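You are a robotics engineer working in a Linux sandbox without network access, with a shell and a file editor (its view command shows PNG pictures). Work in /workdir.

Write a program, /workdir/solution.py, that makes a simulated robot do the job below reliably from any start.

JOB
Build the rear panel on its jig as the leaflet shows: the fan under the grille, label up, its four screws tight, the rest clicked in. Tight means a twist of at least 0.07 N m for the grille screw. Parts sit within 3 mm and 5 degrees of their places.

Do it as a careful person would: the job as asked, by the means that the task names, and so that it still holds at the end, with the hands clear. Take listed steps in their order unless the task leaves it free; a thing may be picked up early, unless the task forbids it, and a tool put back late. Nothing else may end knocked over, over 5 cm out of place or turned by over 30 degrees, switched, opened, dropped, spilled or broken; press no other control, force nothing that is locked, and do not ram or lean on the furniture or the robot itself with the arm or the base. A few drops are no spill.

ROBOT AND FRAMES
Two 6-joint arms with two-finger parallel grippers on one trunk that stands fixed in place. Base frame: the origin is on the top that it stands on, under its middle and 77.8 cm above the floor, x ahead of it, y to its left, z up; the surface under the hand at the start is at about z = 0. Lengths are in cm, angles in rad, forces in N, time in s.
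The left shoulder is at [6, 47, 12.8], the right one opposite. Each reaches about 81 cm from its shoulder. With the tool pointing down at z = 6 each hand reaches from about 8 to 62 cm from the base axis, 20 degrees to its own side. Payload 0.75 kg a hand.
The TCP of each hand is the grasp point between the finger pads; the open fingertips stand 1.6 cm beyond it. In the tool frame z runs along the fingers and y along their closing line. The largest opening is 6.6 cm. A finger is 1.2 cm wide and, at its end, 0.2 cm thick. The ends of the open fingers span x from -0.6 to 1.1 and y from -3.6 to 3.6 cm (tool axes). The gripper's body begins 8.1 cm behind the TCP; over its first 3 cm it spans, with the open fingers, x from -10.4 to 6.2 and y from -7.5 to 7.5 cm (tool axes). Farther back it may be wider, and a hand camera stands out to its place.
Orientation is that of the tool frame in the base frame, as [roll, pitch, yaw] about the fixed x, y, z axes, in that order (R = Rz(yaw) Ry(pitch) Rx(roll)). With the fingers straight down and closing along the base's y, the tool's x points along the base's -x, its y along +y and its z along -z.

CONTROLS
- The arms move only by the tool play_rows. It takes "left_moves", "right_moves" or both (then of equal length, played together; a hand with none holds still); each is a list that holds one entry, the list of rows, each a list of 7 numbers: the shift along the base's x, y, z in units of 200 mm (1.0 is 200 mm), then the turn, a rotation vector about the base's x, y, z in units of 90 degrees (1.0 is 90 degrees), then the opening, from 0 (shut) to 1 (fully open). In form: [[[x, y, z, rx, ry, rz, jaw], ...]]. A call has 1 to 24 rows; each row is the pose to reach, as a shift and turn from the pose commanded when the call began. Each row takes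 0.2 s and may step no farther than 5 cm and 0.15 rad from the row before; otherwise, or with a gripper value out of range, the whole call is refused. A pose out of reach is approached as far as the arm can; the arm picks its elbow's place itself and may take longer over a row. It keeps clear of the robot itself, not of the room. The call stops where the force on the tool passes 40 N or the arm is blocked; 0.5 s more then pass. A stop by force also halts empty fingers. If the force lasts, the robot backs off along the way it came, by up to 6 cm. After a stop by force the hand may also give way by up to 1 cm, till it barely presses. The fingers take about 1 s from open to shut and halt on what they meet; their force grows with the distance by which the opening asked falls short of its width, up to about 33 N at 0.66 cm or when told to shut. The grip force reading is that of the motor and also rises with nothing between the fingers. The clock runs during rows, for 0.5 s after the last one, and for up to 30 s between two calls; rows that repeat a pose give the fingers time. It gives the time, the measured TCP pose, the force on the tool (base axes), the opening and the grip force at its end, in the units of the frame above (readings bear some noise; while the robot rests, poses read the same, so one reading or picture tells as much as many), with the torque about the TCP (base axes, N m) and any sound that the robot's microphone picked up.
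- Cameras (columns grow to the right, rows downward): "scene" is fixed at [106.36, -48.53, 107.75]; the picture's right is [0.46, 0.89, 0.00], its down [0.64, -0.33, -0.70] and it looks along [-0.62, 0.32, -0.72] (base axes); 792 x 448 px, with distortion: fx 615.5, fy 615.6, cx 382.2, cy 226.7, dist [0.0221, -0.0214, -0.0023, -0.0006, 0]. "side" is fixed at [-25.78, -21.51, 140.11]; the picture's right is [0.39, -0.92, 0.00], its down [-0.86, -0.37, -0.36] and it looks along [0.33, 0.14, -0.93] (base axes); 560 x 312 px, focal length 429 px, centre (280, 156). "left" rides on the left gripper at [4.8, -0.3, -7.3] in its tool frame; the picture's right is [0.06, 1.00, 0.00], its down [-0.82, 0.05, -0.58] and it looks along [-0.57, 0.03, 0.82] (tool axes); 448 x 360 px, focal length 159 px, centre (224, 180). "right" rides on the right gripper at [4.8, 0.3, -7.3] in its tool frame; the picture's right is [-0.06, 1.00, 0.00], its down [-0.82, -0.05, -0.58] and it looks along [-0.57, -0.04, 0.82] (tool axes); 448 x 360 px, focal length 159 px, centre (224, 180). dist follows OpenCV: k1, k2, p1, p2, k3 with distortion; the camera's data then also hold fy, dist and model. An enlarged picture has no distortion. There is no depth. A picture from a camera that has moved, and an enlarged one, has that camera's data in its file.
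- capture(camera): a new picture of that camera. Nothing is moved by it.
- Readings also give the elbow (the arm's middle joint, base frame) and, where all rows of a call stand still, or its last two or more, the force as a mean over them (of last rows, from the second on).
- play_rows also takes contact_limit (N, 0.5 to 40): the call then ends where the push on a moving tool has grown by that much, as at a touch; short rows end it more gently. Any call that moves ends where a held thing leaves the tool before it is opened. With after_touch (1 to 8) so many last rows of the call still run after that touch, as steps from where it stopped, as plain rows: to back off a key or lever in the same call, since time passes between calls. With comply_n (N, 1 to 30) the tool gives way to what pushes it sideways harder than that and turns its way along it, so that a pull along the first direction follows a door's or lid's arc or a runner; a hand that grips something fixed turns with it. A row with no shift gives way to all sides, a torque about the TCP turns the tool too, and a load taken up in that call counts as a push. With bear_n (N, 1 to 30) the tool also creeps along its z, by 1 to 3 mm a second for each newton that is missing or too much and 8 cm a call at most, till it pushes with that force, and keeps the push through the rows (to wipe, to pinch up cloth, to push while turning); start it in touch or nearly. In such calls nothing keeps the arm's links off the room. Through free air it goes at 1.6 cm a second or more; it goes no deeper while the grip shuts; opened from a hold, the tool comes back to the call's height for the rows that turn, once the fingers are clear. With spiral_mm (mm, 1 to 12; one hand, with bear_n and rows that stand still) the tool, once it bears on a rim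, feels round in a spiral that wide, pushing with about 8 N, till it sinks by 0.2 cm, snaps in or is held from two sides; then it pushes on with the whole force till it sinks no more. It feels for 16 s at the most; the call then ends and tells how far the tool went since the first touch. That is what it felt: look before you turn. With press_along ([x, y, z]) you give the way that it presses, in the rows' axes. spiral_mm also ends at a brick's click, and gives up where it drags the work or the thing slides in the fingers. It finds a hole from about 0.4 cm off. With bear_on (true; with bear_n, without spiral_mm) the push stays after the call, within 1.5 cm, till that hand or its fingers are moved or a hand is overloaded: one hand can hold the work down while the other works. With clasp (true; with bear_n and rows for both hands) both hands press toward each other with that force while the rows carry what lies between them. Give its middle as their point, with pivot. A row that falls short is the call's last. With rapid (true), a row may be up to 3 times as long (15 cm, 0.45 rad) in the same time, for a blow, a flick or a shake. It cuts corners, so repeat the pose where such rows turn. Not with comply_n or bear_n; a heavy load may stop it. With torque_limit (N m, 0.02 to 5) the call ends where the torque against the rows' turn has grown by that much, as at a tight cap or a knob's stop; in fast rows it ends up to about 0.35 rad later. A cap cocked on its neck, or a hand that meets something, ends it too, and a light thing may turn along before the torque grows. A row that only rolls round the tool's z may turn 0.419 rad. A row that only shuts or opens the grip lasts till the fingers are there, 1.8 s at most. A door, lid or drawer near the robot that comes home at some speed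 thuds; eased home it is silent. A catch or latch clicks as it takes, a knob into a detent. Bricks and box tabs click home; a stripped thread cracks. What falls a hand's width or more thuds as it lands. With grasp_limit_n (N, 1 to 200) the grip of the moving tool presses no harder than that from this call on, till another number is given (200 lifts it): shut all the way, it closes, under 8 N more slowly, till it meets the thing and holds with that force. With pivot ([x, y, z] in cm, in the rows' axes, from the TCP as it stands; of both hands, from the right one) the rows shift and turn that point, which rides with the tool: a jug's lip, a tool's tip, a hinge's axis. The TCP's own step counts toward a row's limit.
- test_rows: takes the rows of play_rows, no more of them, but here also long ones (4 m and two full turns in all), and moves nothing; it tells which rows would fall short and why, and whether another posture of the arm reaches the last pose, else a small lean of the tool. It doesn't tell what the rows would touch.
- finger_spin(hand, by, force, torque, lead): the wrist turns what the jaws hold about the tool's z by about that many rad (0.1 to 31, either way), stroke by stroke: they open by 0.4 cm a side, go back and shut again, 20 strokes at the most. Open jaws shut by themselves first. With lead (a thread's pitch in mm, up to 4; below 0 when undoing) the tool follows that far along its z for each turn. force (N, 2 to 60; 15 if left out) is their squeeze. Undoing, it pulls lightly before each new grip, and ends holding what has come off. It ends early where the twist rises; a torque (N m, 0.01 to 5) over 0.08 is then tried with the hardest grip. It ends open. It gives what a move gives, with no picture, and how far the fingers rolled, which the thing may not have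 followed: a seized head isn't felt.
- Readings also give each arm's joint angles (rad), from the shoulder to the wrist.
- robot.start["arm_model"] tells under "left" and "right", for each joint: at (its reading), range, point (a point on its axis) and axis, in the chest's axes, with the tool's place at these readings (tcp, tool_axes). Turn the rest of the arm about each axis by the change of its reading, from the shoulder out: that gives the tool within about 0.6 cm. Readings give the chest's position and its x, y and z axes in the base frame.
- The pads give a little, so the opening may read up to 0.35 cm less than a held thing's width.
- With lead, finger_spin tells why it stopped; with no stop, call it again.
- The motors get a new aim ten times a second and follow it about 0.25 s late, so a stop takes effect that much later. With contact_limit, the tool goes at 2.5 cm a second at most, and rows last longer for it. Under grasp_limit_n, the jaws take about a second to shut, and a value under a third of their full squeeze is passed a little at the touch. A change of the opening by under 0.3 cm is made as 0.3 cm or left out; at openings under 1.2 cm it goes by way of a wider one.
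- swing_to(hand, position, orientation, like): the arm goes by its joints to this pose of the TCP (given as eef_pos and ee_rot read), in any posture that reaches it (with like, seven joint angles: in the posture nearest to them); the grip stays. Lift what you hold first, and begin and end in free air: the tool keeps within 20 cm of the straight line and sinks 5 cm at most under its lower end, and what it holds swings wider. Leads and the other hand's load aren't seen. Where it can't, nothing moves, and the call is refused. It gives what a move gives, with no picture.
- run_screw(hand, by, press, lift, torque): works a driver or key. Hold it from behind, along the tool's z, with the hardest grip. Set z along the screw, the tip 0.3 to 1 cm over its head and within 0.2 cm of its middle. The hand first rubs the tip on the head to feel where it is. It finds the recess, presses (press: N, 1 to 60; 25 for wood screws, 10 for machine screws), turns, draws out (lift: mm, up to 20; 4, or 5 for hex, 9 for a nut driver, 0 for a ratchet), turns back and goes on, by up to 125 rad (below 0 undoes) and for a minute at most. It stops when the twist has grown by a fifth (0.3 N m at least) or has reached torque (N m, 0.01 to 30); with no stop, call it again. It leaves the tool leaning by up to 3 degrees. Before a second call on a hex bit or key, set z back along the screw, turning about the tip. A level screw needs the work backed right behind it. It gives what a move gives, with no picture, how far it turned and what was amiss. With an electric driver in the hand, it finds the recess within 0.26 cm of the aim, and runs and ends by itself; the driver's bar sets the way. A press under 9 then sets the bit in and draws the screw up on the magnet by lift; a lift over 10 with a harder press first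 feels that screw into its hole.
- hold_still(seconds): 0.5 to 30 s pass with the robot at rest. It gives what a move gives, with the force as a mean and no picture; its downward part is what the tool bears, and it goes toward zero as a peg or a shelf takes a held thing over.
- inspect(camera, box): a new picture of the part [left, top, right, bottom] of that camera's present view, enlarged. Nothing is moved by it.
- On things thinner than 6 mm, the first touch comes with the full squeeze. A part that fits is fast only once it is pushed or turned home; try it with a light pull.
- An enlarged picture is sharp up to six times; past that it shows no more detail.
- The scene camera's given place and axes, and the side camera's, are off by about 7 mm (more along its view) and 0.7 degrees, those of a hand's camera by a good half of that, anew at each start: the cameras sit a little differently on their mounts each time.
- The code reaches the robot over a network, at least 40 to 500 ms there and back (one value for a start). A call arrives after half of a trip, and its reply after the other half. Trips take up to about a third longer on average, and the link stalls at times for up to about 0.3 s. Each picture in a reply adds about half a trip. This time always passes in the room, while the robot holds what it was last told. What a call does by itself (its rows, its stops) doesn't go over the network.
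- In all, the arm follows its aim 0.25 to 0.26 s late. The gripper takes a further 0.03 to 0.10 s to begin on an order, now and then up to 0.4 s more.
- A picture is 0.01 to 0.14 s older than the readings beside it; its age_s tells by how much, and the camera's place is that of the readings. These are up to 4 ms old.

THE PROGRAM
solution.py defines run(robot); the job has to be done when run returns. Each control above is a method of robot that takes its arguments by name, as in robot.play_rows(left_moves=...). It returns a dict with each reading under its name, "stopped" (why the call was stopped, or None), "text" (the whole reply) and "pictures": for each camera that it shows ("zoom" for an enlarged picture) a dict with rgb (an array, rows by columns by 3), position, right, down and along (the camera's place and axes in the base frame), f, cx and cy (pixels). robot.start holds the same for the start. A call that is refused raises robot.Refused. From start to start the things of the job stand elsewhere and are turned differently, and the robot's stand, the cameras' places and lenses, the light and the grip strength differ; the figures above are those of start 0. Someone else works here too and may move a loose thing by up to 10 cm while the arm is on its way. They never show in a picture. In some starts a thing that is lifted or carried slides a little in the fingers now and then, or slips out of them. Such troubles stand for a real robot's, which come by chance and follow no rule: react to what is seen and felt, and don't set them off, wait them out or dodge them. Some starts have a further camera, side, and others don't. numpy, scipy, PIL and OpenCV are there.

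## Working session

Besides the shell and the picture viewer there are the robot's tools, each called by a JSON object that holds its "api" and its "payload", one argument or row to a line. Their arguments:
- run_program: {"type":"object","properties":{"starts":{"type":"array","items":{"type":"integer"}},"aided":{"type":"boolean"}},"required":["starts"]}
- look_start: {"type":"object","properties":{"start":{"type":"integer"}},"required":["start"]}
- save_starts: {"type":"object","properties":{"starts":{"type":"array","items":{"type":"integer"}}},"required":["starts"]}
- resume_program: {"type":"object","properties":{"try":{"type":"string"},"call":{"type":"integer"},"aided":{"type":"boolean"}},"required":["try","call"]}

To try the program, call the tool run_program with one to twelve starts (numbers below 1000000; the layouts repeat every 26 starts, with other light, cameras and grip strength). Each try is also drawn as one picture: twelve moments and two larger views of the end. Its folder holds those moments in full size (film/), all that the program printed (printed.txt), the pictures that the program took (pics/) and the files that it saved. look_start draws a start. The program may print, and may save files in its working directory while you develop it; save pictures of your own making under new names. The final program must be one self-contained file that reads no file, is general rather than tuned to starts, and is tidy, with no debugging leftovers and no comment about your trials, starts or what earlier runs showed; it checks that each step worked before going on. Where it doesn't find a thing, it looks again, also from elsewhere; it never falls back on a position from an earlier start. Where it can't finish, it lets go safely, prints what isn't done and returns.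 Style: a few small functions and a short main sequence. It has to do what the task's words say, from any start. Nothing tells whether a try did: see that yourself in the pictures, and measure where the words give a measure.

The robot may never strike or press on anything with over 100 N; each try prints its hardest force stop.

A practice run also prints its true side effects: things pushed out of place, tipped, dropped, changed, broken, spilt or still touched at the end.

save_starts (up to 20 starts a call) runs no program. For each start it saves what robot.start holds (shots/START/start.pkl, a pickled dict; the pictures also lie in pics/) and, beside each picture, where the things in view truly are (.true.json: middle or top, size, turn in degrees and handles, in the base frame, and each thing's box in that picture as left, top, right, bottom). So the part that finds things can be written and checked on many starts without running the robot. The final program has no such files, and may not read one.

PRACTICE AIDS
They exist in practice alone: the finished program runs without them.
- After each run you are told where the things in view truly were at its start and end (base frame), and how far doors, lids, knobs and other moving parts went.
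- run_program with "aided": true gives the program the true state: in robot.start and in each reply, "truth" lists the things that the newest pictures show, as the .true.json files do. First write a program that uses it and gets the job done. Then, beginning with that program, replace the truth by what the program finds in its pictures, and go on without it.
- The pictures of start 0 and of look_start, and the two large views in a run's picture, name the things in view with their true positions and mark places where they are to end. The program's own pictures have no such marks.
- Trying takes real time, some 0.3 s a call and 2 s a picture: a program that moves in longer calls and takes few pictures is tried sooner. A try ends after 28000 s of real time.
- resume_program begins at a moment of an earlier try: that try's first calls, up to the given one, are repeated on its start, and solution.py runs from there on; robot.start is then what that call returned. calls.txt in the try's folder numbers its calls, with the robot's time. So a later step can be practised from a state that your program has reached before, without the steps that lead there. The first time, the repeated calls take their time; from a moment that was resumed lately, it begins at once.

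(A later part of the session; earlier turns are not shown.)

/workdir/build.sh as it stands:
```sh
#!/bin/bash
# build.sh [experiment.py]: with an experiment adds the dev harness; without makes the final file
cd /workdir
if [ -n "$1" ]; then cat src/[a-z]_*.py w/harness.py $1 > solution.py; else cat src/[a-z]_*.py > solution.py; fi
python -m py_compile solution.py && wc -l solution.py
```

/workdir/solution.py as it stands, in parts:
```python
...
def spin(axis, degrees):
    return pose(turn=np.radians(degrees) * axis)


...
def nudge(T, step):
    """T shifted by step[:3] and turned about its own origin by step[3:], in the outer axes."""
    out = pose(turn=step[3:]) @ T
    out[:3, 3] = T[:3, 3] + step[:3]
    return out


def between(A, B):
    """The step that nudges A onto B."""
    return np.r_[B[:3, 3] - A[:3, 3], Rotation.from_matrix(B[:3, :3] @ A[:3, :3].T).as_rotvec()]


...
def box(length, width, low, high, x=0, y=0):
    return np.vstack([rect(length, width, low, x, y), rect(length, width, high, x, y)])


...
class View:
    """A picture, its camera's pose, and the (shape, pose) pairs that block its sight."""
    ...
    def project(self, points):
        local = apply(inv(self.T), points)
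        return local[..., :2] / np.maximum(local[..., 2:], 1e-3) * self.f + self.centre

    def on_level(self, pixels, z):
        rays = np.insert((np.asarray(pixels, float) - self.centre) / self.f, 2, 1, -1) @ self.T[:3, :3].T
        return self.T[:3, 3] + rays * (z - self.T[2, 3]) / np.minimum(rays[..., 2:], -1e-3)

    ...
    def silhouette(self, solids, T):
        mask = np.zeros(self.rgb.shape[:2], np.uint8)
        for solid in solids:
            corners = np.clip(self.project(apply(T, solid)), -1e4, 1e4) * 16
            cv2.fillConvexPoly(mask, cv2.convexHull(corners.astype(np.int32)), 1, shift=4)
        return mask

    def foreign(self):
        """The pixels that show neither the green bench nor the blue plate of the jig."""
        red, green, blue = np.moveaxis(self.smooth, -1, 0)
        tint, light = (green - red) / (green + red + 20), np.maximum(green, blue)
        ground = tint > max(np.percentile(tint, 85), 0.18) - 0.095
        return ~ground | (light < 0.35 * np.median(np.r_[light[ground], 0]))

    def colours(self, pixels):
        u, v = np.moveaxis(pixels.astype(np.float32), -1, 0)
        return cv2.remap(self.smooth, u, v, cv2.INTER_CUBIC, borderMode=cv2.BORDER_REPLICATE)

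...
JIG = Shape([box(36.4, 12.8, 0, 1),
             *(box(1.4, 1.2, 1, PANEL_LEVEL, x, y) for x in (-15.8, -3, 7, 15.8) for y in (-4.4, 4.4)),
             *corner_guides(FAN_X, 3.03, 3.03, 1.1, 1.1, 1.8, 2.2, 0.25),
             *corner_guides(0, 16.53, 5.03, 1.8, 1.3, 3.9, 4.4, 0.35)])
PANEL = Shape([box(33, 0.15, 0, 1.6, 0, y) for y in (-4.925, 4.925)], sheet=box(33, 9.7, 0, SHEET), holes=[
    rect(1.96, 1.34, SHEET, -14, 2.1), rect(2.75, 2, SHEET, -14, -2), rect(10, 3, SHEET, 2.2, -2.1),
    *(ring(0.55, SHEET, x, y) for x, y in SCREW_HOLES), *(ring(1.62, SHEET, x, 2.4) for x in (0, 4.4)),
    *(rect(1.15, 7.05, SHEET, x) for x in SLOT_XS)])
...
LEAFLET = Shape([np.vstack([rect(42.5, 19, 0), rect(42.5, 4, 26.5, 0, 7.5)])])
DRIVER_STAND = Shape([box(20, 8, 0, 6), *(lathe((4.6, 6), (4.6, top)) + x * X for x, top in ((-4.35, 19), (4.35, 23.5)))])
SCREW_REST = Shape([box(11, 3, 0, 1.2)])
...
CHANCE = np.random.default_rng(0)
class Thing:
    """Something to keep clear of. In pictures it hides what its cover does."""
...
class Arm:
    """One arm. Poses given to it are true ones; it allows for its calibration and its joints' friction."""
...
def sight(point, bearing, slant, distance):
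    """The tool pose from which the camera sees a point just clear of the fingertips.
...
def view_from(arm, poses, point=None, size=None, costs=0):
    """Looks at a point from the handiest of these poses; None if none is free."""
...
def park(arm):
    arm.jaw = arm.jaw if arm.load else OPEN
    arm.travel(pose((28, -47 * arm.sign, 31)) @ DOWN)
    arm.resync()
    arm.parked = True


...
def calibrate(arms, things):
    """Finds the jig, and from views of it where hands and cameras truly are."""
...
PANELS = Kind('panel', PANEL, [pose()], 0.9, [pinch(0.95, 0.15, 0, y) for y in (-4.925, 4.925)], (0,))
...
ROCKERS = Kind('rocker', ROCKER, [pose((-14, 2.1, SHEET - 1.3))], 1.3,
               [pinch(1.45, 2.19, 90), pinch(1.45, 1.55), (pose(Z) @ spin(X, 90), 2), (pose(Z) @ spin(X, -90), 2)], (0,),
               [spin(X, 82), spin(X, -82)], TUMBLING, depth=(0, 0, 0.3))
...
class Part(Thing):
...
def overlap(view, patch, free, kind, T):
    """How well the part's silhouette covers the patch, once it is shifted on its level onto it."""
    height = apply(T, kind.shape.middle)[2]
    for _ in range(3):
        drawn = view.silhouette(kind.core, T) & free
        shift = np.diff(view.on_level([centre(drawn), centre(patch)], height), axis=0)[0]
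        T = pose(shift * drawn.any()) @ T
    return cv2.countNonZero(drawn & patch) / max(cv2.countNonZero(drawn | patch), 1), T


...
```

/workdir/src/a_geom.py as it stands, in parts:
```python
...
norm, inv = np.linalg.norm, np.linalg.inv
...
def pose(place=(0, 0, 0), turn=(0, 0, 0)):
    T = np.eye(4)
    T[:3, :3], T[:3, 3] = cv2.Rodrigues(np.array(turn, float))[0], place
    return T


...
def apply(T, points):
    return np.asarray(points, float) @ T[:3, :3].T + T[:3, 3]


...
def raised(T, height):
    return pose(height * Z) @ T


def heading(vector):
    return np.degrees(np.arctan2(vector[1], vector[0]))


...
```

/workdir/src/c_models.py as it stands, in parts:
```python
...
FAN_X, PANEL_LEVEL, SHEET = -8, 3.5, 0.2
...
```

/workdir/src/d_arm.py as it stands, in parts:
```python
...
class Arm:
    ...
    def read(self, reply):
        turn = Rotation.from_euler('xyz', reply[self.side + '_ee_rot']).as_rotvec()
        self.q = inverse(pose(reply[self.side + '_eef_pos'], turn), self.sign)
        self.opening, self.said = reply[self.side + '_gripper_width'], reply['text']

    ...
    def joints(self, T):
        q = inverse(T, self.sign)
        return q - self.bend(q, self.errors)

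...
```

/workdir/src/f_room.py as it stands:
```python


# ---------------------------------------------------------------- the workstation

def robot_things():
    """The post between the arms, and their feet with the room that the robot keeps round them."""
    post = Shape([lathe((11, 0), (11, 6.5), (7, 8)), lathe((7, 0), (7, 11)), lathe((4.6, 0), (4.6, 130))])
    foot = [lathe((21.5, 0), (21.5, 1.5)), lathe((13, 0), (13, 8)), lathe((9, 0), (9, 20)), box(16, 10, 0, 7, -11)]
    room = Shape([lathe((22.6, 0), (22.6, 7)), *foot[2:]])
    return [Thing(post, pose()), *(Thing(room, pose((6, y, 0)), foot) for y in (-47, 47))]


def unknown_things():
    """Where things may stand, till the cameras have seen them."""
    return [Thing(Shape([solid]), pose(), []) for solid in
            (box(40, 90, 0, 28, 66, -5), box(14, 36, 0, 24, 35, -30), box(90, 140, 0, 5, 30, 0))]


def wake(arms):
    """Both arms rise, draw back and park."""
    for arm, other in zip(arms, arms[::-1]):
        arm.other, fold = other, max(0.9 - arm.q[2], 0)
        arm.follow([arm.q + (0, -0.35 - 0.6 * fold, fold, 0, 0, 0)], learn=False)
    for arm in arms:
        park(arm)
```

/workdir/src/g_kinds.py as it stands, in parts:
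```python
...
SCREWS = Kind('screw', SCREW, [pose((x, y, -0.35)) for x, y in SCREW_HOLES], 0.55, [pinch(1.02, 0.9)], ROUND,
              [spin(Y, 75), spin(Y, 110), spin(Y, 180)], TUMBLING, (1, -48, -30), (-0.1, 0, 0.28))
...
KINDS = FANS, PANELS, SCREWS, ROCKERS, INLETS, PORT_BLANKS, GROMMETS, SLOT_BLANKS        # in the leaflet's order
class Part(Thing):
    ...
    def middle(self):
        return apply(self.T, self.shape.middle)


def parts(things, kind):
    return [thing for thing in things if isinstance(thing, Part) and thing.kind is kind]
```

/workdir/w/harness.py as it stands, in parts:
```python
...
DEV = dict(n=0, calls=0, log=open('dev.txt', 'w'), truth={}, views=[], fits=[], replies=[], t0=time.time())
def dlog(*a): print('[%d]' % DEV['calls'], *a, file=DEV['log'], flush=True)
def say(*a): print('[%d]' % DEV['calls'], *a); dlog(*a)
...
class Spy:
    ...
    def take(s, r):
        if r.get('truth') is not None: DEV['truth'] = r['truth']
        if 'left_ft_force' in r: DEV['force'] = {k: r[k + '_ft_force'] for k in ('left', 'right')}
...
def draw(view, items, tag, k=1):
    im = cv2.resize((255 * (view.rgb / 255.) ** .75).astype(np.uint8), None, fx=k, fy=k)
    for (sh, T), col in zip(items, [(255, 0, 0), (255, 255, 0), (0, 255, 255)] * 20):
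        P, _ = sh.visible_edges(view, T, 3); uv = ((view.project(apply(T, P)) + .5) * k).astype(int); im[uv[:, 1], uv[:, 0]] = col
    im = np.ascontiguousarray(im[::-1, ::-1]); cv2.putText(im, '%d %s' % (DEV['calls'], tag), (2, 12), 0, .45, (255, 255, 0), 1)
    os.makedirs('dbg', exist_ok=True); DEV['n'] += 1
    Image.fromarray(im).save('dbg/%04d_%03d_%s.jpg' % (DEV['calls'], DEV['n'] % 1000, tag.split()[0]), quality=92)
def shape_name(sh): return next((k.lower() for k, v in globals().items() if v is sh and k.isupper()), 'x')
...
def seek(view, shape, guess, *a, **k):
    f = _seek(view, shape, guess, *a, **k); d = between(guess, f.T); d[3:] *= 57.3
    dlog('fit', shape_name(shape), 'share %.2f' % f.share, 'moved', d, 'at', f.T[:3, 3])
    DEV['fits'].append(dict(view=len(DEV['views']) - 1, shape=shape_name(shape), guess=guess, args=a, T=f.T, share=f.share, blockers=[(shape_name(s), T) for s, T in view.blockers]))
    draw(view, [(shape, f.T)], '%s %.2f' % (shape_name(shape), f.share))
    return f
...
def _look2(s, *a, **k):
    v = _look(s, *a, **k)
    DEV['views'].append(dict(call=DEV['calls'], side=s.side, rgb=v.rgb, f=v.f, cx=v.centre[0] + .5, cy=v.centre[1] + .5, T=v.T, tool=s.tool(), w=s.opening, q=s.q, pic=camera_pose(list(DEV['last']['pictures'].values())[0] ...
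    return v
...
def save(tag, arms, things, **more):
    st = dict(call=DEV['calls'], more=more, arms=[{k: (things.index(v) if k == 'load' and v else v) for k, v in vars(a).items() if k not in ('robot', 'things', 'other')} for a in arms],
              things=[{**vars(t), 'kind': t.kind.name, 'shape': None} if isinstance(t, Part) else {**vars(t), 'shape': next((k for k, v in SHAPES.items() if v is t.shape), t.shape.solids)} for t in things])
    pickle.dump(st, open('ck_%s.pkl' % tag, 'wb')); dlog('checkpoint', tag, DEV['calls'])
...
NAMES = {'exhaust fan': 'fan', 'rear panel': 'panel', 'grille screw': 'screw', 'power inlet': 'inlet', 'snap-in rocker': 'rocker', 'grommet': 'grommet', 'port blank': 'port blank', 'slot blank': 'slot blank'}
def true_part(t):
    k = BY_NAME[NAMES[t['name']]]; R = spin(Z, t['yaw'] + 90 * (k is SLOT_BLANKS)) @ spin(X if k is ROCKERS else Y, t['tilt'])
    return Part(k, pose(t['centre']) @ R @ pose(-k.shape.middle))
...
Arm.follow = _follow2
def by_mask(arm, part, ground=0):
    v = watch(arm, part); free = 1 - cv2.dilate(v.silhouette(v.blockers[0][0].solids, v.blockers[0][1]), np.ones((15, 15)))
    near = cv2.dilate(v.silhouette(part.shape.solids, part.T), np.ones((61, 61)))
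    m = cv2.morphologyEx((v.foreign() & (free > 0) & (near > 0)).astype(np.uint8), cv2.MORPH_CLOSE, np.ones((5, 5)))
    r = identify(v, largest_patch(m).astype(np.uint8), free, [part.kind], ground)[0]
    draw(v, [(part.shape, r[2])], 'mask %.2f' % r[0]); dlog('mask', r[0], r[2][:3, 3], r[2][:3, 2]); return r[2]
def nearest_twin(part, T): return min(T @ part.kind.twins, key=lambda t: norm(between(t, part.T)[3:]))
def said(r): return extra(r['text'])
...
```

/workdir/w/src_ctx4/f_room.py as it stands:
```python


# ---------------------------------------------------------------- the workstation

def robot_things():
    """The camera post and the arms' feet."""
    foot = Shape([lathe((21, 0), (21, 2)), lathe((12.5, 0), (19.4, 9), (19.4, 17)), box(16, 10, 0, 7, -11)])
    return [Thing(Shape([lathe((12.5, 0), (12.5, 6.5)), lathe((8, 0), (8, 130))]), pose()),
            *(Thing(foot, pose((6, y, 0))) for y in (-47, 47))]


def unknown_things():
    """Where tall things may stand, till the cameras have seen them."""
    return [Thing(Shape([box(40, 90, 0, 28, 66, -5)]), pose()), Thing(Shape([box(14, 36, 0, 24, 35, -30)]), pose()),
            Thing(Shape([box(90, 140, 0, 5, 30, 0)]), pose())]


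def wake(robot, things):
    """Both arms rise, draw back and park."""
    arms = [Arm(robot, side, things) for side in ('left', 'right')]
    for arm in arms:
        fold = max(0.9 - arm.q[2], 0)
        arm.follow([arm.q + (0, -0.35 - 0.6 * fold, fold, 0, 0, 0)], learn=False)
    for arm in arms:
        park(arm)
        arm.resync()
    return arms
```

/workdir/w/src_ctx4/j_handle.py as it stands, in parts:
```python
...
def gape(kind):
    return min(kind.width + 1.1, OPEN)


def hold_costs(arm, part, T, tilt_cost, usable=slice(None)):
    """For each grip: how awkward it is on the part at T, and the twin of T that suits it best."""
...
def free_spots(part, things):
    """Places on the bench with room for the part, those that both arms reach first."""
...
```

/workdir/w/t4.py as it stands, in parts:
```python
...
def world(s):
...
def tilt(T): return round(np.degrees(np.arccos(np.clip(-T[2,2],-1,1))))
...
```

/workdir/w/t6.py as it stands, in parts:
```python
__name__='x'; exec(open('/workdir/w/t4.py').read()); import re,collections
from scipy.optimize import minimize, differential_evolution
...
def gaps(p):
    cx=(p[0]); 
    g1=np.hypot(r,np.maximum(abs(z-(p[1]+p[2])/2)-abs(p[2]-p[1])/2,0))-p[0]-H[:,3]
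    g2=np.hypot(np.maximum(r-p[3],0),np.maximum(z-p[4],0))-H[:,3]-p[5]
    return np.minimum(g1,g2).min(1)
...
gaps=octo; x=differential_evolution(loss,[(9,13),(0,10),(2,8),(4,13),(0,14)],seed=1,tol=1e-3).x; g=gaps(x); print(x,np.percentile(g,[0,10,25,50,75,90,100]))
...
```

```bash
cd /workdir; cat > w/t5.py <<'E'
__name__='x'; exec(open('/workdir/w/t4.py').read())
def nm(t): return 'bench' if t is None else t.kind.name[:5] if isinstance(t,Part) else next((k for k,v in globals().items() if v is t.shape),'robot')
def why(arms,p,T):
    k=p.kind; res=[]
    for arm in arms:
        r,tw=hold_costs(arm,p,T[None],k.grips)
        for g in np.flatnonzero(np.isfinite(r[0])):
            tool=T@k.twins[tw[0,g]]@k.grips[g]; o=[]
            for i,P in enumerate((raised(tool,.25),raised(tool,3),tool@pose(-3*Z))):
                keep=arm.things
                for t in [None]+keep:
                    if t is not None and norm(t.T[:2,3]-T[:2,3])>35: continue
                    arm.things=[t] if t else []; o.append((round(arm.gaps(arm.joints(P[None]),gape(k.widths[g]),.4,[p])[0]-(.04,.3,.3)[i],2),i,0 if t is None else 1,nm(t)))
                arm.things=keep
            m=min(o); res.append((m[0],'%s%d %.2f %d %s'%(arm.side[0],tilt(tool),m[0],m[1],m[3])))
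    print('    ',len(res),[r[1] for r in sorted(res)[::-1][:6]])
for s,k,xy in eval(sys.argv[1]):
    arms,things,J=world(s); F=J@pose(PANEL_LEVEL*Z); p=min(parts(things,k),key=lambda p:norm(p.T[:2,3]-xy))
    if p.middle()[2]<1.2 or k is not SCREWS:
      for kk in KINDS[:KINDS.index(k)]:
        for q,seat in zip(parts(things,kk),kk.seats): q.T=F@seat
    Ti=inv(J)@p.T
    print(s,k.name,p.middle(),'in jig',apply(inv(J),p.middle()),'yaw',round(heading(p.T[:3,0])),'up',p.T[2,2].round(2),len(free_spots(p,things))); why(arms,p,p.T)
E
python w/t5.py "[(0,SCREWS,(33,-9)),(0,SCREWS,(36,-19)),(4,SCREWS,(28,6)),(5,SCREWS,(26,-18)),(9,SCREWS,(33,4)),(11,SCREWS,(29,-1)),(12,ROCKERS,(61,18)),(13,SCREWS,(24,-22)),(13,SCREWS,(22,-33)),(13,SLOT_BLANKS,(9,-1)),(15,SCREWS,(23,3)),(18,SCREWS,(18,-12)),(18,SCREWS,(34,-4)),(18,SLOT_BLANKS,(55,28)),(19,FANS,(56,26)),(19,SCREWS,(19,12)),(23,SCREWS,(40,-21)),(23,ROCKERS,(1,37))]"
```

```text
0 screw [32.8 -8.6  0.7] in jig [7.23 6.11 0.73] yaw -139 up -1.0 12
     80 ['r36 -0.41 0 JIG', 'r36 -0.41 0 JIG', 'l12 -0.51 0 JIG', 'l12 -0.51 0 JIG', 'r24 -0.53 0 panel', 'r24 -0.53 0 panel']
0 screw [ 36.3 -19.    0.4] in jig [17.66  9.54  0.47] yaw 0 up 0.26 12
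     84 ['r9 -0.39 0 DRIVER_STAND', 'r9 -0.39 0 DRIVER_STAND', 'r9 -0.39 0 DRIVER_STAND', 'r9 -0.39 0 DRIVER_STAND', 'r45 -0.39 0 DRIVER_STAND', 'r45 -0.39 0 DRIVER_STAND']
4 screw [27.6  5.2  1.4] in jig [-6.46  2.48  1.48] yaw -136 up 0.26 12
     130 ['r9 -0.17 0 JIG', 'r9 -0.17 0 JIG', 'l9 -0.17 0 JIG', 'l9 -0.17 0 JIG', 'r3 -0.18 0 JIG', 'r3 -0.18 0 JIG']
5 screw [ 25.7 -18.8   0.4] in jig [22.46 -0.41  0.29] yaw -121 up 0.26 12
     38 ['r15 -0.16 1 DRIVER_STAND', 'r15 -0.16 1 DRIVER_STAND', 'r15 -0.54 0 DRIVER_STAND', 'r15 -0.54 0 DRIVER_STAND', 'r9 -0.72 1 DRIVER_STAND', 'r9 -0.72 1 DRIVER_STAND']
9 screw [33.2  3.5  0.7] in jig [-0.11  6.99  0.77] yaw 168 up -1.0 12
     84 ['l18 -0.08 0 JIG', 'l18 -0.08 0 JIG', 'l12 -0.16 0 JIG', 'l12 -0.16 0 JIG', 'l48 -0.24 0 JIG', 'l48 -0.24 0 JIG']
11 screw [28.8 -0.7  1.4] in jig [-1.52  3.01  1.39] yaw 128 up 0.26 12
     110 ['r45 -0.25 0 JIG', 'r45 -0.25 0 JIG', 'r51 -0.26 0 JIG', 'r51 -0.26 0 JIG', 'r9 -0.27 0 JIG', 'r9 -0.27 0 JIG']
12 rocker [61.8  18.8   0.76] in jig [-21.4   34.89   0.62] yaw 155 up 0.14 12
     16 ['l37 -3.99 1 LEAFLET', 'l37 -3.99 1 LEAFLET', 'l31 -4.22 1 LEAFLET', 'l31 -4.22 1 LEAFLET', 'l37 -4.41 1 LEAFLET', 'l37 -4.41 1 LEAFLET']
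13 screw [ 24.4 -21.7   1.4] in jig [14.57  2.94  1.52] yaw 9 up 0.26 12
     88 ['r15 -0.11 0 JIG', 'r15 -0.11 0 JIG', 'r21 -0.13 0 JIG', 'r21 -0.13 0 JIG', 'r39 -0.14 0 JIG', 'r39 -0.14 0 JIG']
13 screw [ 22.8 -34.    0.4] in jig [26.87  1.28  0.57] yaw -61 up 0.26 12
     88 ['r39 -0.61 0 DRIVER_STAND', 'r39 -0.61 0 DRIVER_STAND', 'r27 -0.61 0 DRIVER_STAND', 'r27 -0.61 0 DRIVER_STAND', 'r21 -0.85 0 DRIVER_STAND', 'r21 -0.85 0 DRIVER_STAND']
13 slot blank [ 8.8  -1.3   0.85] in jig [ -5.9  -12.56   0.87] yaw 77 up 1.0 10
     34 ['r30 -0.22 0 robot', 'r30 -0.22 0 robot', 'r60 -0.27 0 robot', 'r60 -0.27 0 robot', 'r20 -0.76 0 robot', 'r20 -0.76 0 robot']
15 screw [23.2  2.4  1.4] in jig [ 5.85 -2.46  1.43] yaw -63 up 0.26 12
     88 ['r21 -0.10 0 JIG', 'r21 -0.10 0 JIG', 'r3 -0.11 0 JIG', 'r3 -0.11 0 JIG', 'l3 -0.11 0 JIG', 'l3 -0.11 0 JIG']
18 screw [ 18.2 -12.8   0.4] in jig [10.94 -9.14  0.38] yaw -109 up 0.26 12
     66 ['r15 -0.10 0 panel', 'r15 -0.10 0 panel', 'r9 -0.28 0 panel', 'r9 -0.28 0 panel', 'l9 -0.40 0 panel', 'l9 -0.40 0 panel']
18 screw [33.6 -4.4  0.4] in jig [2.56 6.27 0.36] yaw -152 up 0.26 12
     112 ['r21 -0.83 0 panel', 'r21 -0.83 0 panel', 'l21 -0.83 0 panel', 'l21 -0.83 0 panel', 'r9 -0.84 0 panel', 'r9 -0.84 0 panel']
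18 slot blank [55.4  27.5   0.85] in jig [-29.31  28.11   0.78] yaw -26 up 1.0 12
     12 ['l20 -0.66 0 LEAFLET', 'l20 -0.66 0 LEAFLET', 'l60 -1.27 0 slot ', 'l60 -1.27 0 slot ', 'l60 -2.94 0 slot ', 'l60 -2.94 0 slot ']
19 fan [56.2  26.4   1.25] in jig [-24.09  31.54   1.24] yaw -104 up 1.0 4
     34 ['l60 -1.64 1 LEAFLET', 'l30 -1.65 1 LEAFLET', 'l50 -1.66 1 LEAFLET', 'l40 -1.66 1 LEAFLET', 'l50 -1.67 1 LEAFLET', 'l40 -1.67 1 LEAFLET']
19 screw [18.3 11.1  0.4] in jig [-8.69 -6.32  0.31] yaw -114 up 0.26 12
     116 ['l15 -0.68 0 panel', 'l15 -0.68 0 panel', 'l27 -0.71 0 panel', 'l27 -0.71 0 panel', 'l21 -0.79 0 panel', 'l21 -0.79 0 panel']
23 screw [ 40.5 -21.6   0.4] in jig [19.1  14.03  0.44] yaw -56 up 0.26 12
     88 ['r45 -0.22 0 DRIVER_STAND', 'r45 -0.22 0 DRIVER_STAND', 'r51 -0.28 2 JIG', 'r51 -0.28 2 JIG', 'r39 -0.64 0 DRIVER_STAND', 'r39 -0.64 0 DRIVER_STAND']
23 rocker [ 1.5  35.5   0.76] in jig [-37.87 -25.15   0.72] yaw 5 up 0.14 12
     90 ['l46 -0.03 1 robot', 'l40 -0.04 1 robot', 'l34 -0.05 1 robot', 'l28 -0.05 1 robot', 'l34 -0.16 1 robot', 'l22 -0.30 1 robot']
```

```bash
cd /workdir; cat > src/h_find.py <<'E'


# ---------------------------------------------------------------- finding the parts

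ON_BENCH = (0.2, 0.2, 0.08, 0.01, 0.01, 0.07)        # how far a guess at a lying part may be off
CELL = 0.25
SURVEY = [(x, y) for y in (52, 32, 12, -8, -28, -44) for x in (4, 22, 40, 56)[::1 if y in (52, 12, -28) else -1]
          if np.hypot(x - 6, abs(y) - 47) > 12 and (x < 50 or y > 20)]


def cells(*ranges):
    return np.stack(np.meshgrid(*(np.arange(low, high, CELL) for low, high in ranges), 0, indexing='ij'), -1)[:, :, 0]


BENCH = cells((-8, 74), (-56, 66))


def ground(things, points):
    """The height of what a part at these points lies on: the bench or the jig's plate."""
    jig = next(thing for thing in things if thing.shape is JIG)
    return 1.0 * (abs(apply(inv(jig.T), points)[..., :2]) < (18.1, 6.3)).all(-1)


def open_pixels(view, things, margin):
    """Where neither the fingers nor known things are in the picture."""
    covers = [(shape.solids, T) for shape, T in view.blockers[:1]] + [(thing.cover, thing.T) for thing in things]
    return 1 - cv2.dilate(np.max([view.silhouette(*cover) for cover in covers], 0), np.ones((margin, margin)))


def chart(views, things):
    """For each cell of the bench: how surely something unknown lies there, and whether it was seen."""
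    points = BENCH + (0.4 + ground(things, BENCH))[..., None] * Z
    found, seen = np.zeros((2,) + BENCH.shape[:2])
    for view in views:
        u, v = np.moveaxis(view.project(points).astype(np.float32), -1, 0)
        free, far = open_pixels(view, things, 5), norm(points - view.T[:3, 3], axis=2)
        weight = (far < 2 * view.T[2, 3]) / far ** 4
        found += weight * cv2.remap(free & view.foreign(), u, v, cv2.INTER_NEAREST)
        seen += weight * cv2.remap(free, u, v, cv2.INTER_NEAREST)
    return found / (seen + 1e-8), seen > 0


def footprint(views, things, length, width, turn=16):
    """The pose of the rectangle, lying roughly along y, whose outline shows best on the bench."""
    found, seen = chart(views, things)
    filled, matches = (np.where(found > 0.85, 1, -1) * seen).astype(np.float32), []
    for yaw in range(-90 - turn, turn - 89, 2):
        outside = (abs(apply(spin(Z, -yaw), cells(*[(-24, 24.1)] * 2))[..., :2]) - (length / 2, width / 2)).max(-1)
        outline = -np.sign(outside) * (abs(outside) < 0.8)
        match = cv2.filter2D(filled, -1, outline / abs(outline).sum(), borderType=cv2.BORDER_CONSTANT)
        matches.append((match.max(), pose(BENCH.reshape(-1, 3)[match.argmax()]) @ spin(Z, yaw)))
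    match, T = max(matches, key=lambda pair: pair[0])
    return T if match > 0.25 else None


def blobs(views, things):
    """The middle and size of each unknown thing on the bench, the plainest first."""
    found = cv2.GaussianBlur(chart(views, things)[0], (0, 0), 1)
    count, labels = cv2.connectedComponents((found > 0.3).astype(np.uint8))
    seen = [(BENCH[labels == i], found[labels == i].max()) for i in range(1, count)]
    seen.sort(key=lambda blob: (-np.digitize(blob[1], (0.45, 0.62)), heading(blob[0].mean(0)) * -1))
    sizes = [norm(np.ptp(points, axis=0)) for points, _ in seen]
    return [(points.mean(0), size) for (points, _), size in zip(seen, sizes) if 0.3 < size < 22][:30]


def patches(view, free):
    """The filled outlines of the unknown things that lie wholly in the picture."""
    mask = cv2.morphologyEx(free & view.foreign(), cv2.MORPH_CLOSE, np.ones((5, 5)))
    mask = cv2.morphologyEx(mask, cv2.MORPH_OPEN, np.ones((3, 3)))
    for outline in cv2.findContours(mask, cv2.RETR_EXTERNAL, cv2.CHAIN_APPROX_SIMPLE)[0]:
        if cv2.contourArea(outline) > 80 and outline.min() > 0 and (outline < np.array(mask.shape[::-1]) - 1).all():
            yield cv2.drawContours(np.zeros_like(mask), [outline], -1, 1, -1) & free


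def centre(mask):
    moments = cv2.moments(mask, True)
    return np.array([moments['m10'], moments['m01']]) / max(moments['m00'], 1)


def outline_of(view, kind, T):
    """A part's silhouette. The rim of a screw mirrors the bench, so that is left out."""
    return view.silhouette([solid * ((0.82, 0.82, 1) if kind is SCREWS else 1) for solid in kind.shape.solids], T)


def overlap(view, patch, free, kind, T):
    """How well the part's silhouette covers the patch, once it is shifted on its level onto it."""
    height = apply(T, kind.shape.middle)[2]
    for _ in range(3):
        drawn = outline_of(view, kind, T) & free
        shift = np.diff(view.on_level([centre(drawn), centre(patch)], height), axis=0)[0]
        T = pose(shift * drawn.any()) @ T
    return cv2.countNonZero(drawn & patch) / max(cv2.countNonZero(drawn | patch), 1), T


def refine(view, patch, free, kind, T):
    """A better pose, and how sure it is: for a screw by its outline, for the others by their edges too."""
    if kind is SCREWS:
        tries = [overlap(view, patch, free, kind, nudge(T, np.r_[[0] * 5, turn])) for turn in np.linspace(-0.1, 0.1, 7)]
        return *max(tries, key=lambda pair: pair[0]), kind
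    fit = seek(view, kind.shape, T, ON_BENCH)
    return (overlap(view, patch, free, kind, fit.T)[0] + fit.share) / 2, fit.T, kind


def identify(view, patch, free, kinds, things):
    """How sure, at what pose and of which kind the part is that explains a patch best."""
    height = ground(things, view.on_level(centre(patch), 1.4))
    spot, guesses, tried = pose((*view.on_level(centre(patch), height + 0.8)[:2], height)), [], []
    for kind in kinds:
        for rest in kind.rests:
            if 0.4 < (outline_of(view, kind, spot @ rest) & free).sum() / patch.sum() < 2.5:
                guesses += [(*overlap(view, patch, free, kind, spot @ spin(Z, yaw) @ rest), kind) for yaw in range(0, 360, 10)]
    guesses.sort(key=lambda guess: -guess[0])
    for cover, T, kind in guesses:
        alike = [norm(between(T @ twin, other)[3:]) < 0.6 for k, other in tried if k is kind for twin in kind.twins]
        if cover > max(guesses[0][0] - 0.15, 0.5) and len(tried) < 10 and not any(alike):
            tried.append((kind, T))
    return max([(0, None, None)] + [refine(view, patch, free, kind, T) for kind, T in tried], key=lambda result: result[0])


def facing(view, kind, T):
    """Of the turns that leave a part's outline as it is, the one that its print shows."""
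    if kind.print is None:
        return T
    points, tone, step = kind.print
    return max((T @ spin(Z, turn) for turn in range(0, 360, step)),
               key=lambda turned: tone * view.colours(view.project(apply(turned, points))[None]).mean())


def look_at(arms, point, distance, slant, size=None):
    """A view of a point from about that slant, by the arm that is handier; None if neither gets there."""
    ways = np.array(list(product(range(0, 360, 30), (0, 15, 30, 45))))
    poses = [sight(point, *way, distance) for way in ways]
    costs = abs(ways[:, 1] - slant) / 10 + CHANCE.uniform(0, slant / 15, len(ways))
    for arm in sorted(arms, key=lambda arm: arm.sign * point[1] + 8 * arm.parked):
        view = view_from(arm, poses, None if size is None else point, size, costs)
        if view:
            return view
    return None


def tour(arms, spots, distance, slant):
    return list(filter(None, (look_at(arms, np.r_[spot[:2], 0], distance, slant) for spot in spots)))


def missing(things, kinds=KINDS):
    return [kind for kind in kinds if len(parts(things, kind)) < len(kind.seats)]


def find_panel(arms, things, guess, slant):
    view = guess is not None and look_at(arms, guess[:3, 3], 28, slant)
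    if view:
        view.blockers += [(thing.shape, thing.T) for thing in things if thing.cover]
        fits = [seek(view, PANEL, guess @ spin(Z, flip), (0.5, 0.5, 0.05, 0.005, 0.005, 0.03)) for flip in (0, 180)]
        best = max(fits, key=lambda fit: fit.share)
        if best.share > 0.55:
            things.append(Part(PANELS, best.T))


def examine(arms, things, point, size, slant):
    """Takes a close look at a spot, and notes the parts that it knows there."""
    view = look_at(arms, point + (0.5 + ground(things, point)) * Z, max(size + 8, 18), slant, size + 3.5)
    free = view and open_pixels(view, things, 9)
    for patch in patches(view, free) if view else []:
        sure, T, kind = identify(view, patch, free, [kind for kind in KINDS if kind is not PANELS], things)
        if sure > 0.62 and kind in missing(things):
            things.append(Part(kind, facing(view, kind, T)))


def find_parts(arms, things, views, slant, kinds=KINDS):
    if missing(things, [PANELS]):
        find_panel(arms, things, footprint(views, things, 33, 10, 44), slant)
    for point, size in blobs(views, things):
        known = any(thing.shape.distance(apply(inv(thing.T), point + 0.5 * Z)) < 0.3 for thing in things if isinstance(thing, Part))
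        if missing(things, kinds) and not known:
            examine(arms, things, point, size, slant)


def search(arms, things, near, kinds=KINDS):
    """Looks for the missing parts: near a point, then farther round it, then from elsewhere."""
    for reach, distance, slant in ((0, 28, 0), (24, 24, 15), (100, 30, 0), (100, 22, 30)):
        if missing(things, kinds):
            spots = [near] + [spot for spot in SURVEY if norm(spot - near[:2]) < reach]
            find_parts(arms, things, tour(arms, spots, distance, slant), slant, kinds)


def survey(arms, things, jig, unknown):
    """Finds the leaflet, the drivers' stand, the screw rest and all the parts."""
    views = tour(arms, SURVEY, 32, 0)
    charted = [*things, Thing(JIG, jig.T)]
    for shape, length, width, zone in ((LEAFLET, 42.5, 19, unknown[0]), (PANEL, 33, 10, None),
                                       (DRIVER_STAND, 20, 8, unknown[1]), (SCREW_REST, 11, 3, None)):
        T = footprint(views, charted, length, width)
        if T is not None:
            charted.append(Thing(shape, T))
            things[:] = [thing for thing in things if thing is not zone] + charted[-1:] * (shape is not PANEL)
    find_parts(arms, things, views, 0)
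    search(arms, things, jig.T[:3, 3])
    things.remove(unknown[2])
E
python - <<'E'
s=open('/workdir/src/f_room.py').read()
s=s.replace("box(90, 140, 0, 5, 30, 0)","box(90, 140, 0, 4, 30, 0)")
open('/workdir/src/f_room.py','w').write(s)
s=open('/workdir/w/harness.py').read()
a=s.index('def by_mask'); b=s.index('def nearest_twin')
s=s[:a]+s[b:]
s+='''
_identify = identify
def identify(view, patch, free, kinds, things):
    DEV['quiet'] = True; r = _identify(view, patch, free, kinds, things); DEV['quiet'] = False
    dlog('identify', '%.2f' % r[0], r[2] and (r[2].name, apply(r[1], r[2].shape.middle), r[1][:3, 2]), 'area', patch.sum())
    if r[2] or patch.sum() > 400:
        v = View(dict(rgb=view.rgb.copy(), f=view.f, cx=view.centre[0] + .5, cy=view.centre[1] + .5), view.T, view.blockers)
        v.rgb[(cv2.dilate(patch, np.ones((3, 3))) - patch) > 0] = (0, 255, 255)
        draw(v, [(r[2].shape, r[1])] if r[2] else [], 'id %s %.2f' % (r[2] and r[2].name, r[0]))
    return r
def note_truth():
    for t in DEV['truth']:
        if t['name'] in NAMES and 'yaw' in t: DEV.setdefault('all', {})[t['name'], tuple(np.round(t['centre']))] = t
def compare(things):
    ts = [true_part(t) for t in DEV.get('all', {}).values()]; ps = [t for t in things if isinstance(t, Part)]; out = []
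    pairs = [(p, min([t for t in ts if t.kind is p.kind] or [p], key=lambda t: norm(t.middle() - p.middle()))) for p in ps]
    off = np.median([p.middle() - t.middle() for p, t in pairs], 0)
    for p, t in pairs:
        d = norm(p.middle() - t.middle() - off); a = min(np.degrees(norm(between(p.T @ w, t.T)[3:])) for w in p.kind.twins)
        if p.kind is ROCKERS: a = min(a, np.degrees(norm(between(p.T, t.T @ spin(X, -164))[3:])))
        if d > .35 or a > 12: out.append('%s at %s off %.2f cm %.0f deg' % (p.kind.name, p.middle().round(1), d, a))
    return off, out
'''
s=s.replace("""    dlog('fit', shape_name(shape), 'share %.2f' % f.share, 'moved', d, 'at', f.T[:3, 3])
""","""    dlog('fit', shape_name(shape), 'share %.2f' % f.share, 'moved', d, 'at', f.T[:3, 3])
    if DEV.get('quiet'): return f
""")
s=s.replace("if r.get('truth') is not None: DEV['truth'] = r['truth']","if r.get('truth') is not None: DEV['truth'] = r['truth']; note_truth()")
s=s.replace("rgb=v.rgb, f=v.f","rgb=v.rgb, f=v.f")
open('/workdir/w/harness.py','w').write(s)
E
cat > exp/s1.py <<'E'
def experiment(robot):
    unknown = unknown_things(); things = robot_things() + unknown
    arms = [Arm(robot, side, things) for side in ('left', 'right')]; wake(arms)
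    DEV['tag'] = 'cal'; jig = calibrate(arms, things); save('cal', arms, things)
    DEV['tag'] = 'survey'; survey(arms, things, jig, unknown)
    for a in arms: park(a)
    save('s', arms, things)
    say('missing', [k.name for k in missing(things)], compare(things), [(shape_name(t.shape), t.T[:2, 3].round(1), round(heading(t.T[:3, 0]))) for t in things[3:] if not isinstance(t, Part)])
E
./build.sh exp/s1.py; cd /tmp && python -c "exec(open('/workdir/solution.py').read()); print(SURVEY)"
```

```text
1249 solution.py
[(22, 52), (40, 52), (56, 52), (56, 32), (40, 32), (22, 32), (4, 32), (4, 12), (22, 12), (40, 12), (40, -8), (22, -8), (4, -8), (4, -28), (22, -28), (40, -28), (40, -44), (22, -44)]
```

{"api": "run_program", "payload": {
  "starts": [0,18],
  "aided": true
}}

```text
start 0: the program ran to its end; ended at 442 s after 187 calls; force stops 0; side effects: none; picture: runs/053_start0/film.png
truly, at the start (base frame, cm): exhaust fan middle [15.1, -4.4, 1.3], turned -85.0 degrees; rear panel middle [40.4, 1.8, 0.8], turned -90.0 degrees; grille screw middle [32.8, -8.6, 0.7], turned 41.0 degrees; grille screw middle [26.7, -5.8, 1.4], turned -34.0 degrees; grille screw middle [36.3, -19.0, 0.4], turned 0.0 degrees; power inlet middle [33.5, 45.3, 1.3], turned 176.0 degrees; snap-in rocker middle [25.5, 34.8, 0.8], turned -49.0 degrees; port blank middle [33.0, 25.5, 0.9], turned -155.0 degrees; grommet middle [22.8, -46.9, 0.7], turned 113.0 degrees; grommet middle [14.6, -30.0, 0.7], turned 161.0 degrees; slot blank middle [49.0, 23.5, 0.9], turned -67.0 degrees; slot blank middle [40.6, 37.5, 0.9], turned 177.0 degrees; slot blank middle [21.9, 27.4, 0.9], turned -115.0 degrees; slot blank middle [17.6, 15.4, 0.9], turned -177.0 degrees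; cross screwdriver middle [34.5, -28.6, 10.1], turned -90.0 degrees; rear panel leaflet middle [59.3, -2.6, 13.3], turned -89.0 degrees
truly, at the end (base frame, cm): exhaust fan middle [15.1, -4.4, 1.3], turned -85.0 degrees; rear panel middle [40.4, 1.8, 0.8], turned -90.0 degrees; grille screw middle [26.7, -5.8, 1.4], turned -34.0 degrees; grille screw middle [36.3, -19.0, 0.4], turned 0.0 degrees; power inlet middle [33.5, 45.3, 1.3], turned 176.0 degrees; snap-in rocker middle [25.5, 34.8, 0.8], turned -49.0 degrees; port blank middle [33.0, 25.5, 0.9], turned -155.0 degrees; grommet middle [22.8, -46.9, 0.7], turned 113.0 degrees; grommet middle [14.6, -30.0, 0.7], turned 161.0 degrees; slot blank middle [49.0, 23.5, 0.9], turned -67.0 degrees; slot blank middle [40.6, 37.5, 0.9], turned 177.0 degrees; slot blank middle [21.9, 27.4, 0.9], turned -115.0 degrees; slot blank middle [17.6, 15.4, 0.9], turned -177.0 degrees; electric cross screwdriver middle [34.4, -37.3, 15.9], turned -90.0 degrees; way bar (green end pushed in: it drives in; red: o middle [33.9, -37.3, 10.8], slid to 0.5 (shut -0.5, open 0.5); cross screwdriver middle [34.5, -28.6, 10.1], turned -90.0 degrees
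truly, parts that move: way bar (green end pushed in: it drives in; red: o slides from -5 (shut) to 5 (open) mm: 5 at the start, 5 to 5 on the way, 5 at the end; exhaust fan rotor turns from 0 (shut) to 360 (open) degrees: 0 at the start, 0 to 0 on the way, 0 at the end; electric cross screwdriver shaft turns from 0 (shut) to 360 (open) degrees: 0 at the start, 0 to 0 on the way, 0 at the end
[187] missing [] (array([ 0.67,  0.06, -0.  ]), ['screw at [33.3 -8.4  0.7] off 0.17 cm 180 deg', 'screw at [ 36.9 -18.8   0.4] off 0.15 cm 150 deg', 'screw at [  9.5 -14.5   0.4] off 0.07 cm 150 deg', 'screw at [29.7  4.4  1.7] off 10.42 cm 105 deg']) [('jig', array([26.4, -1.9]), -90), ('leaflet', array([59.8, -2.5]), -90), ('driver_stand', array([ 35.5, -32.8]), -90), ('screw_rest', array([ 21.2, -28.8]), -90)]
real 144 s, 187 calls

start 18: the program ran to its end; ended at 350 s after 172 calls; force stops 0; side effects: none; picture: runs/053_start18/film.png
truly, at the start (base frame, cm): exhaust fan middle [32.3, 30.6, 1.3], turned -44.0 degrees; rear panel middle [42.1, 2.2, 0.8], turned -88.0 degrees; grille screw middle [18.2, -12.8, 0.4], turned -109.0 degrees; grille screw middle [14.6, -9.4, 0.4], turned -12.0 degrees; grille screw middle [5.8, -13.9, 0.4], turned -40.0 degrees; grille screw middle [33.6, -4.4, 0.4], turned -152.0 degrees; power inlet middle [13.8, 0.5, 1.3], turned 115.0 degrees; snap-in rocker middle [15.2, 22.8, 0.8], turned -31.0 degrees; port blank middle [33.7, 41.3, 0.9], turned -147.0 degrees; grommet middle [26.4, -34.2, 0.7], turned 27.0 degrees; grommet middle [12.7, -31.1, 0.7], turned 142.0 degrees; slot blank middle [29.7, 23.4, 0.9], turned 91.0 degrees; slot blank middle [55.4, 27.5, 0.9], turned -116.0 degrees; slot blank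 middle [9.1, 10.1, 0.9], turned 131.0 degrees; slot blank middle [45.1, 33.3, 0.9], turned -133.0 degrees; cross screwdriver middle [34.5, -28.6, 10.1], turned -90.0 degrees
truly, at the end (base frame, cm): exhaust fan middle [32.3, 30.6, 1.3], turned -44.0 degrees; rear panel middle [42.1, 2.2, 0.8], turned -88.0 degrees; grille screw middle [18.2, -12.8, 0.4], turned -109.0 degrees; grille screw middle [14.6, -9.4, 0.4], turned -12.0 degrees; grille screw middle [5.8, -13.9, 0.4], turned -40.0 degrees; grille screw middle [33.6, -4.4, 0.4], turned -152.0 degrees; power inlet middle [13.8, 0.5, 1.3], turned 115.0 degrees; snap-in rocker middle [15.2, 22.8, 0.8], turned -31.0 degrees; port blank middle [33.7, 41.3, 0.9], turned -147.0 degrees; grommet middle [26.4, -34.2, 0.7], turned 27.0 degrees; grommet middle [12.7, -31.1, 0.7], turned 142.0 degrees; slot blank middle [29.7, 23.4, 0.9], turned 91.0 degrees; slot blank middle [55.4, 27.5, 0.9], turned -116.0 degrees; slot blank middle [9.1, 10.1, 0.9], turned 131.0 degrees; slot blank middle [45.1, 33.3, 0.9], turned -133.0 degrees; electric cross screwdriver middle [34.4, -37.3, 15.9], turned -90.0 degrees
truly, parts that move: exhaust fan rotor turns from 0 (shut) to 360 (open) degrees: 0 at the start, 0 to 0 on the way, 0 at the end
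[172] missing [] (array([ 0.84, -0.13, -0.  ]), ['screw at [30.   7.5  1.7] off 12.94 cm 105 deg', 'screw at [30.   4.1  1.7] off 9.83 cm 105 deg', 'screw at [34.6 -4.6  0.4] off 0.18 cm 124 deg', 'screw at [15.6 -9.5  0.4] off 0.15 cm 150 deg']) [('jig', array([26.8, -2.2]), -90), ('leaflet', array([61.2, -7. ]), -92), ('driver_stand', array([ 35.8, -33. ]), -90), ('screw_rest', array([ 21.2, -29. ]), -90)]
real 127 s, 172 calls
```

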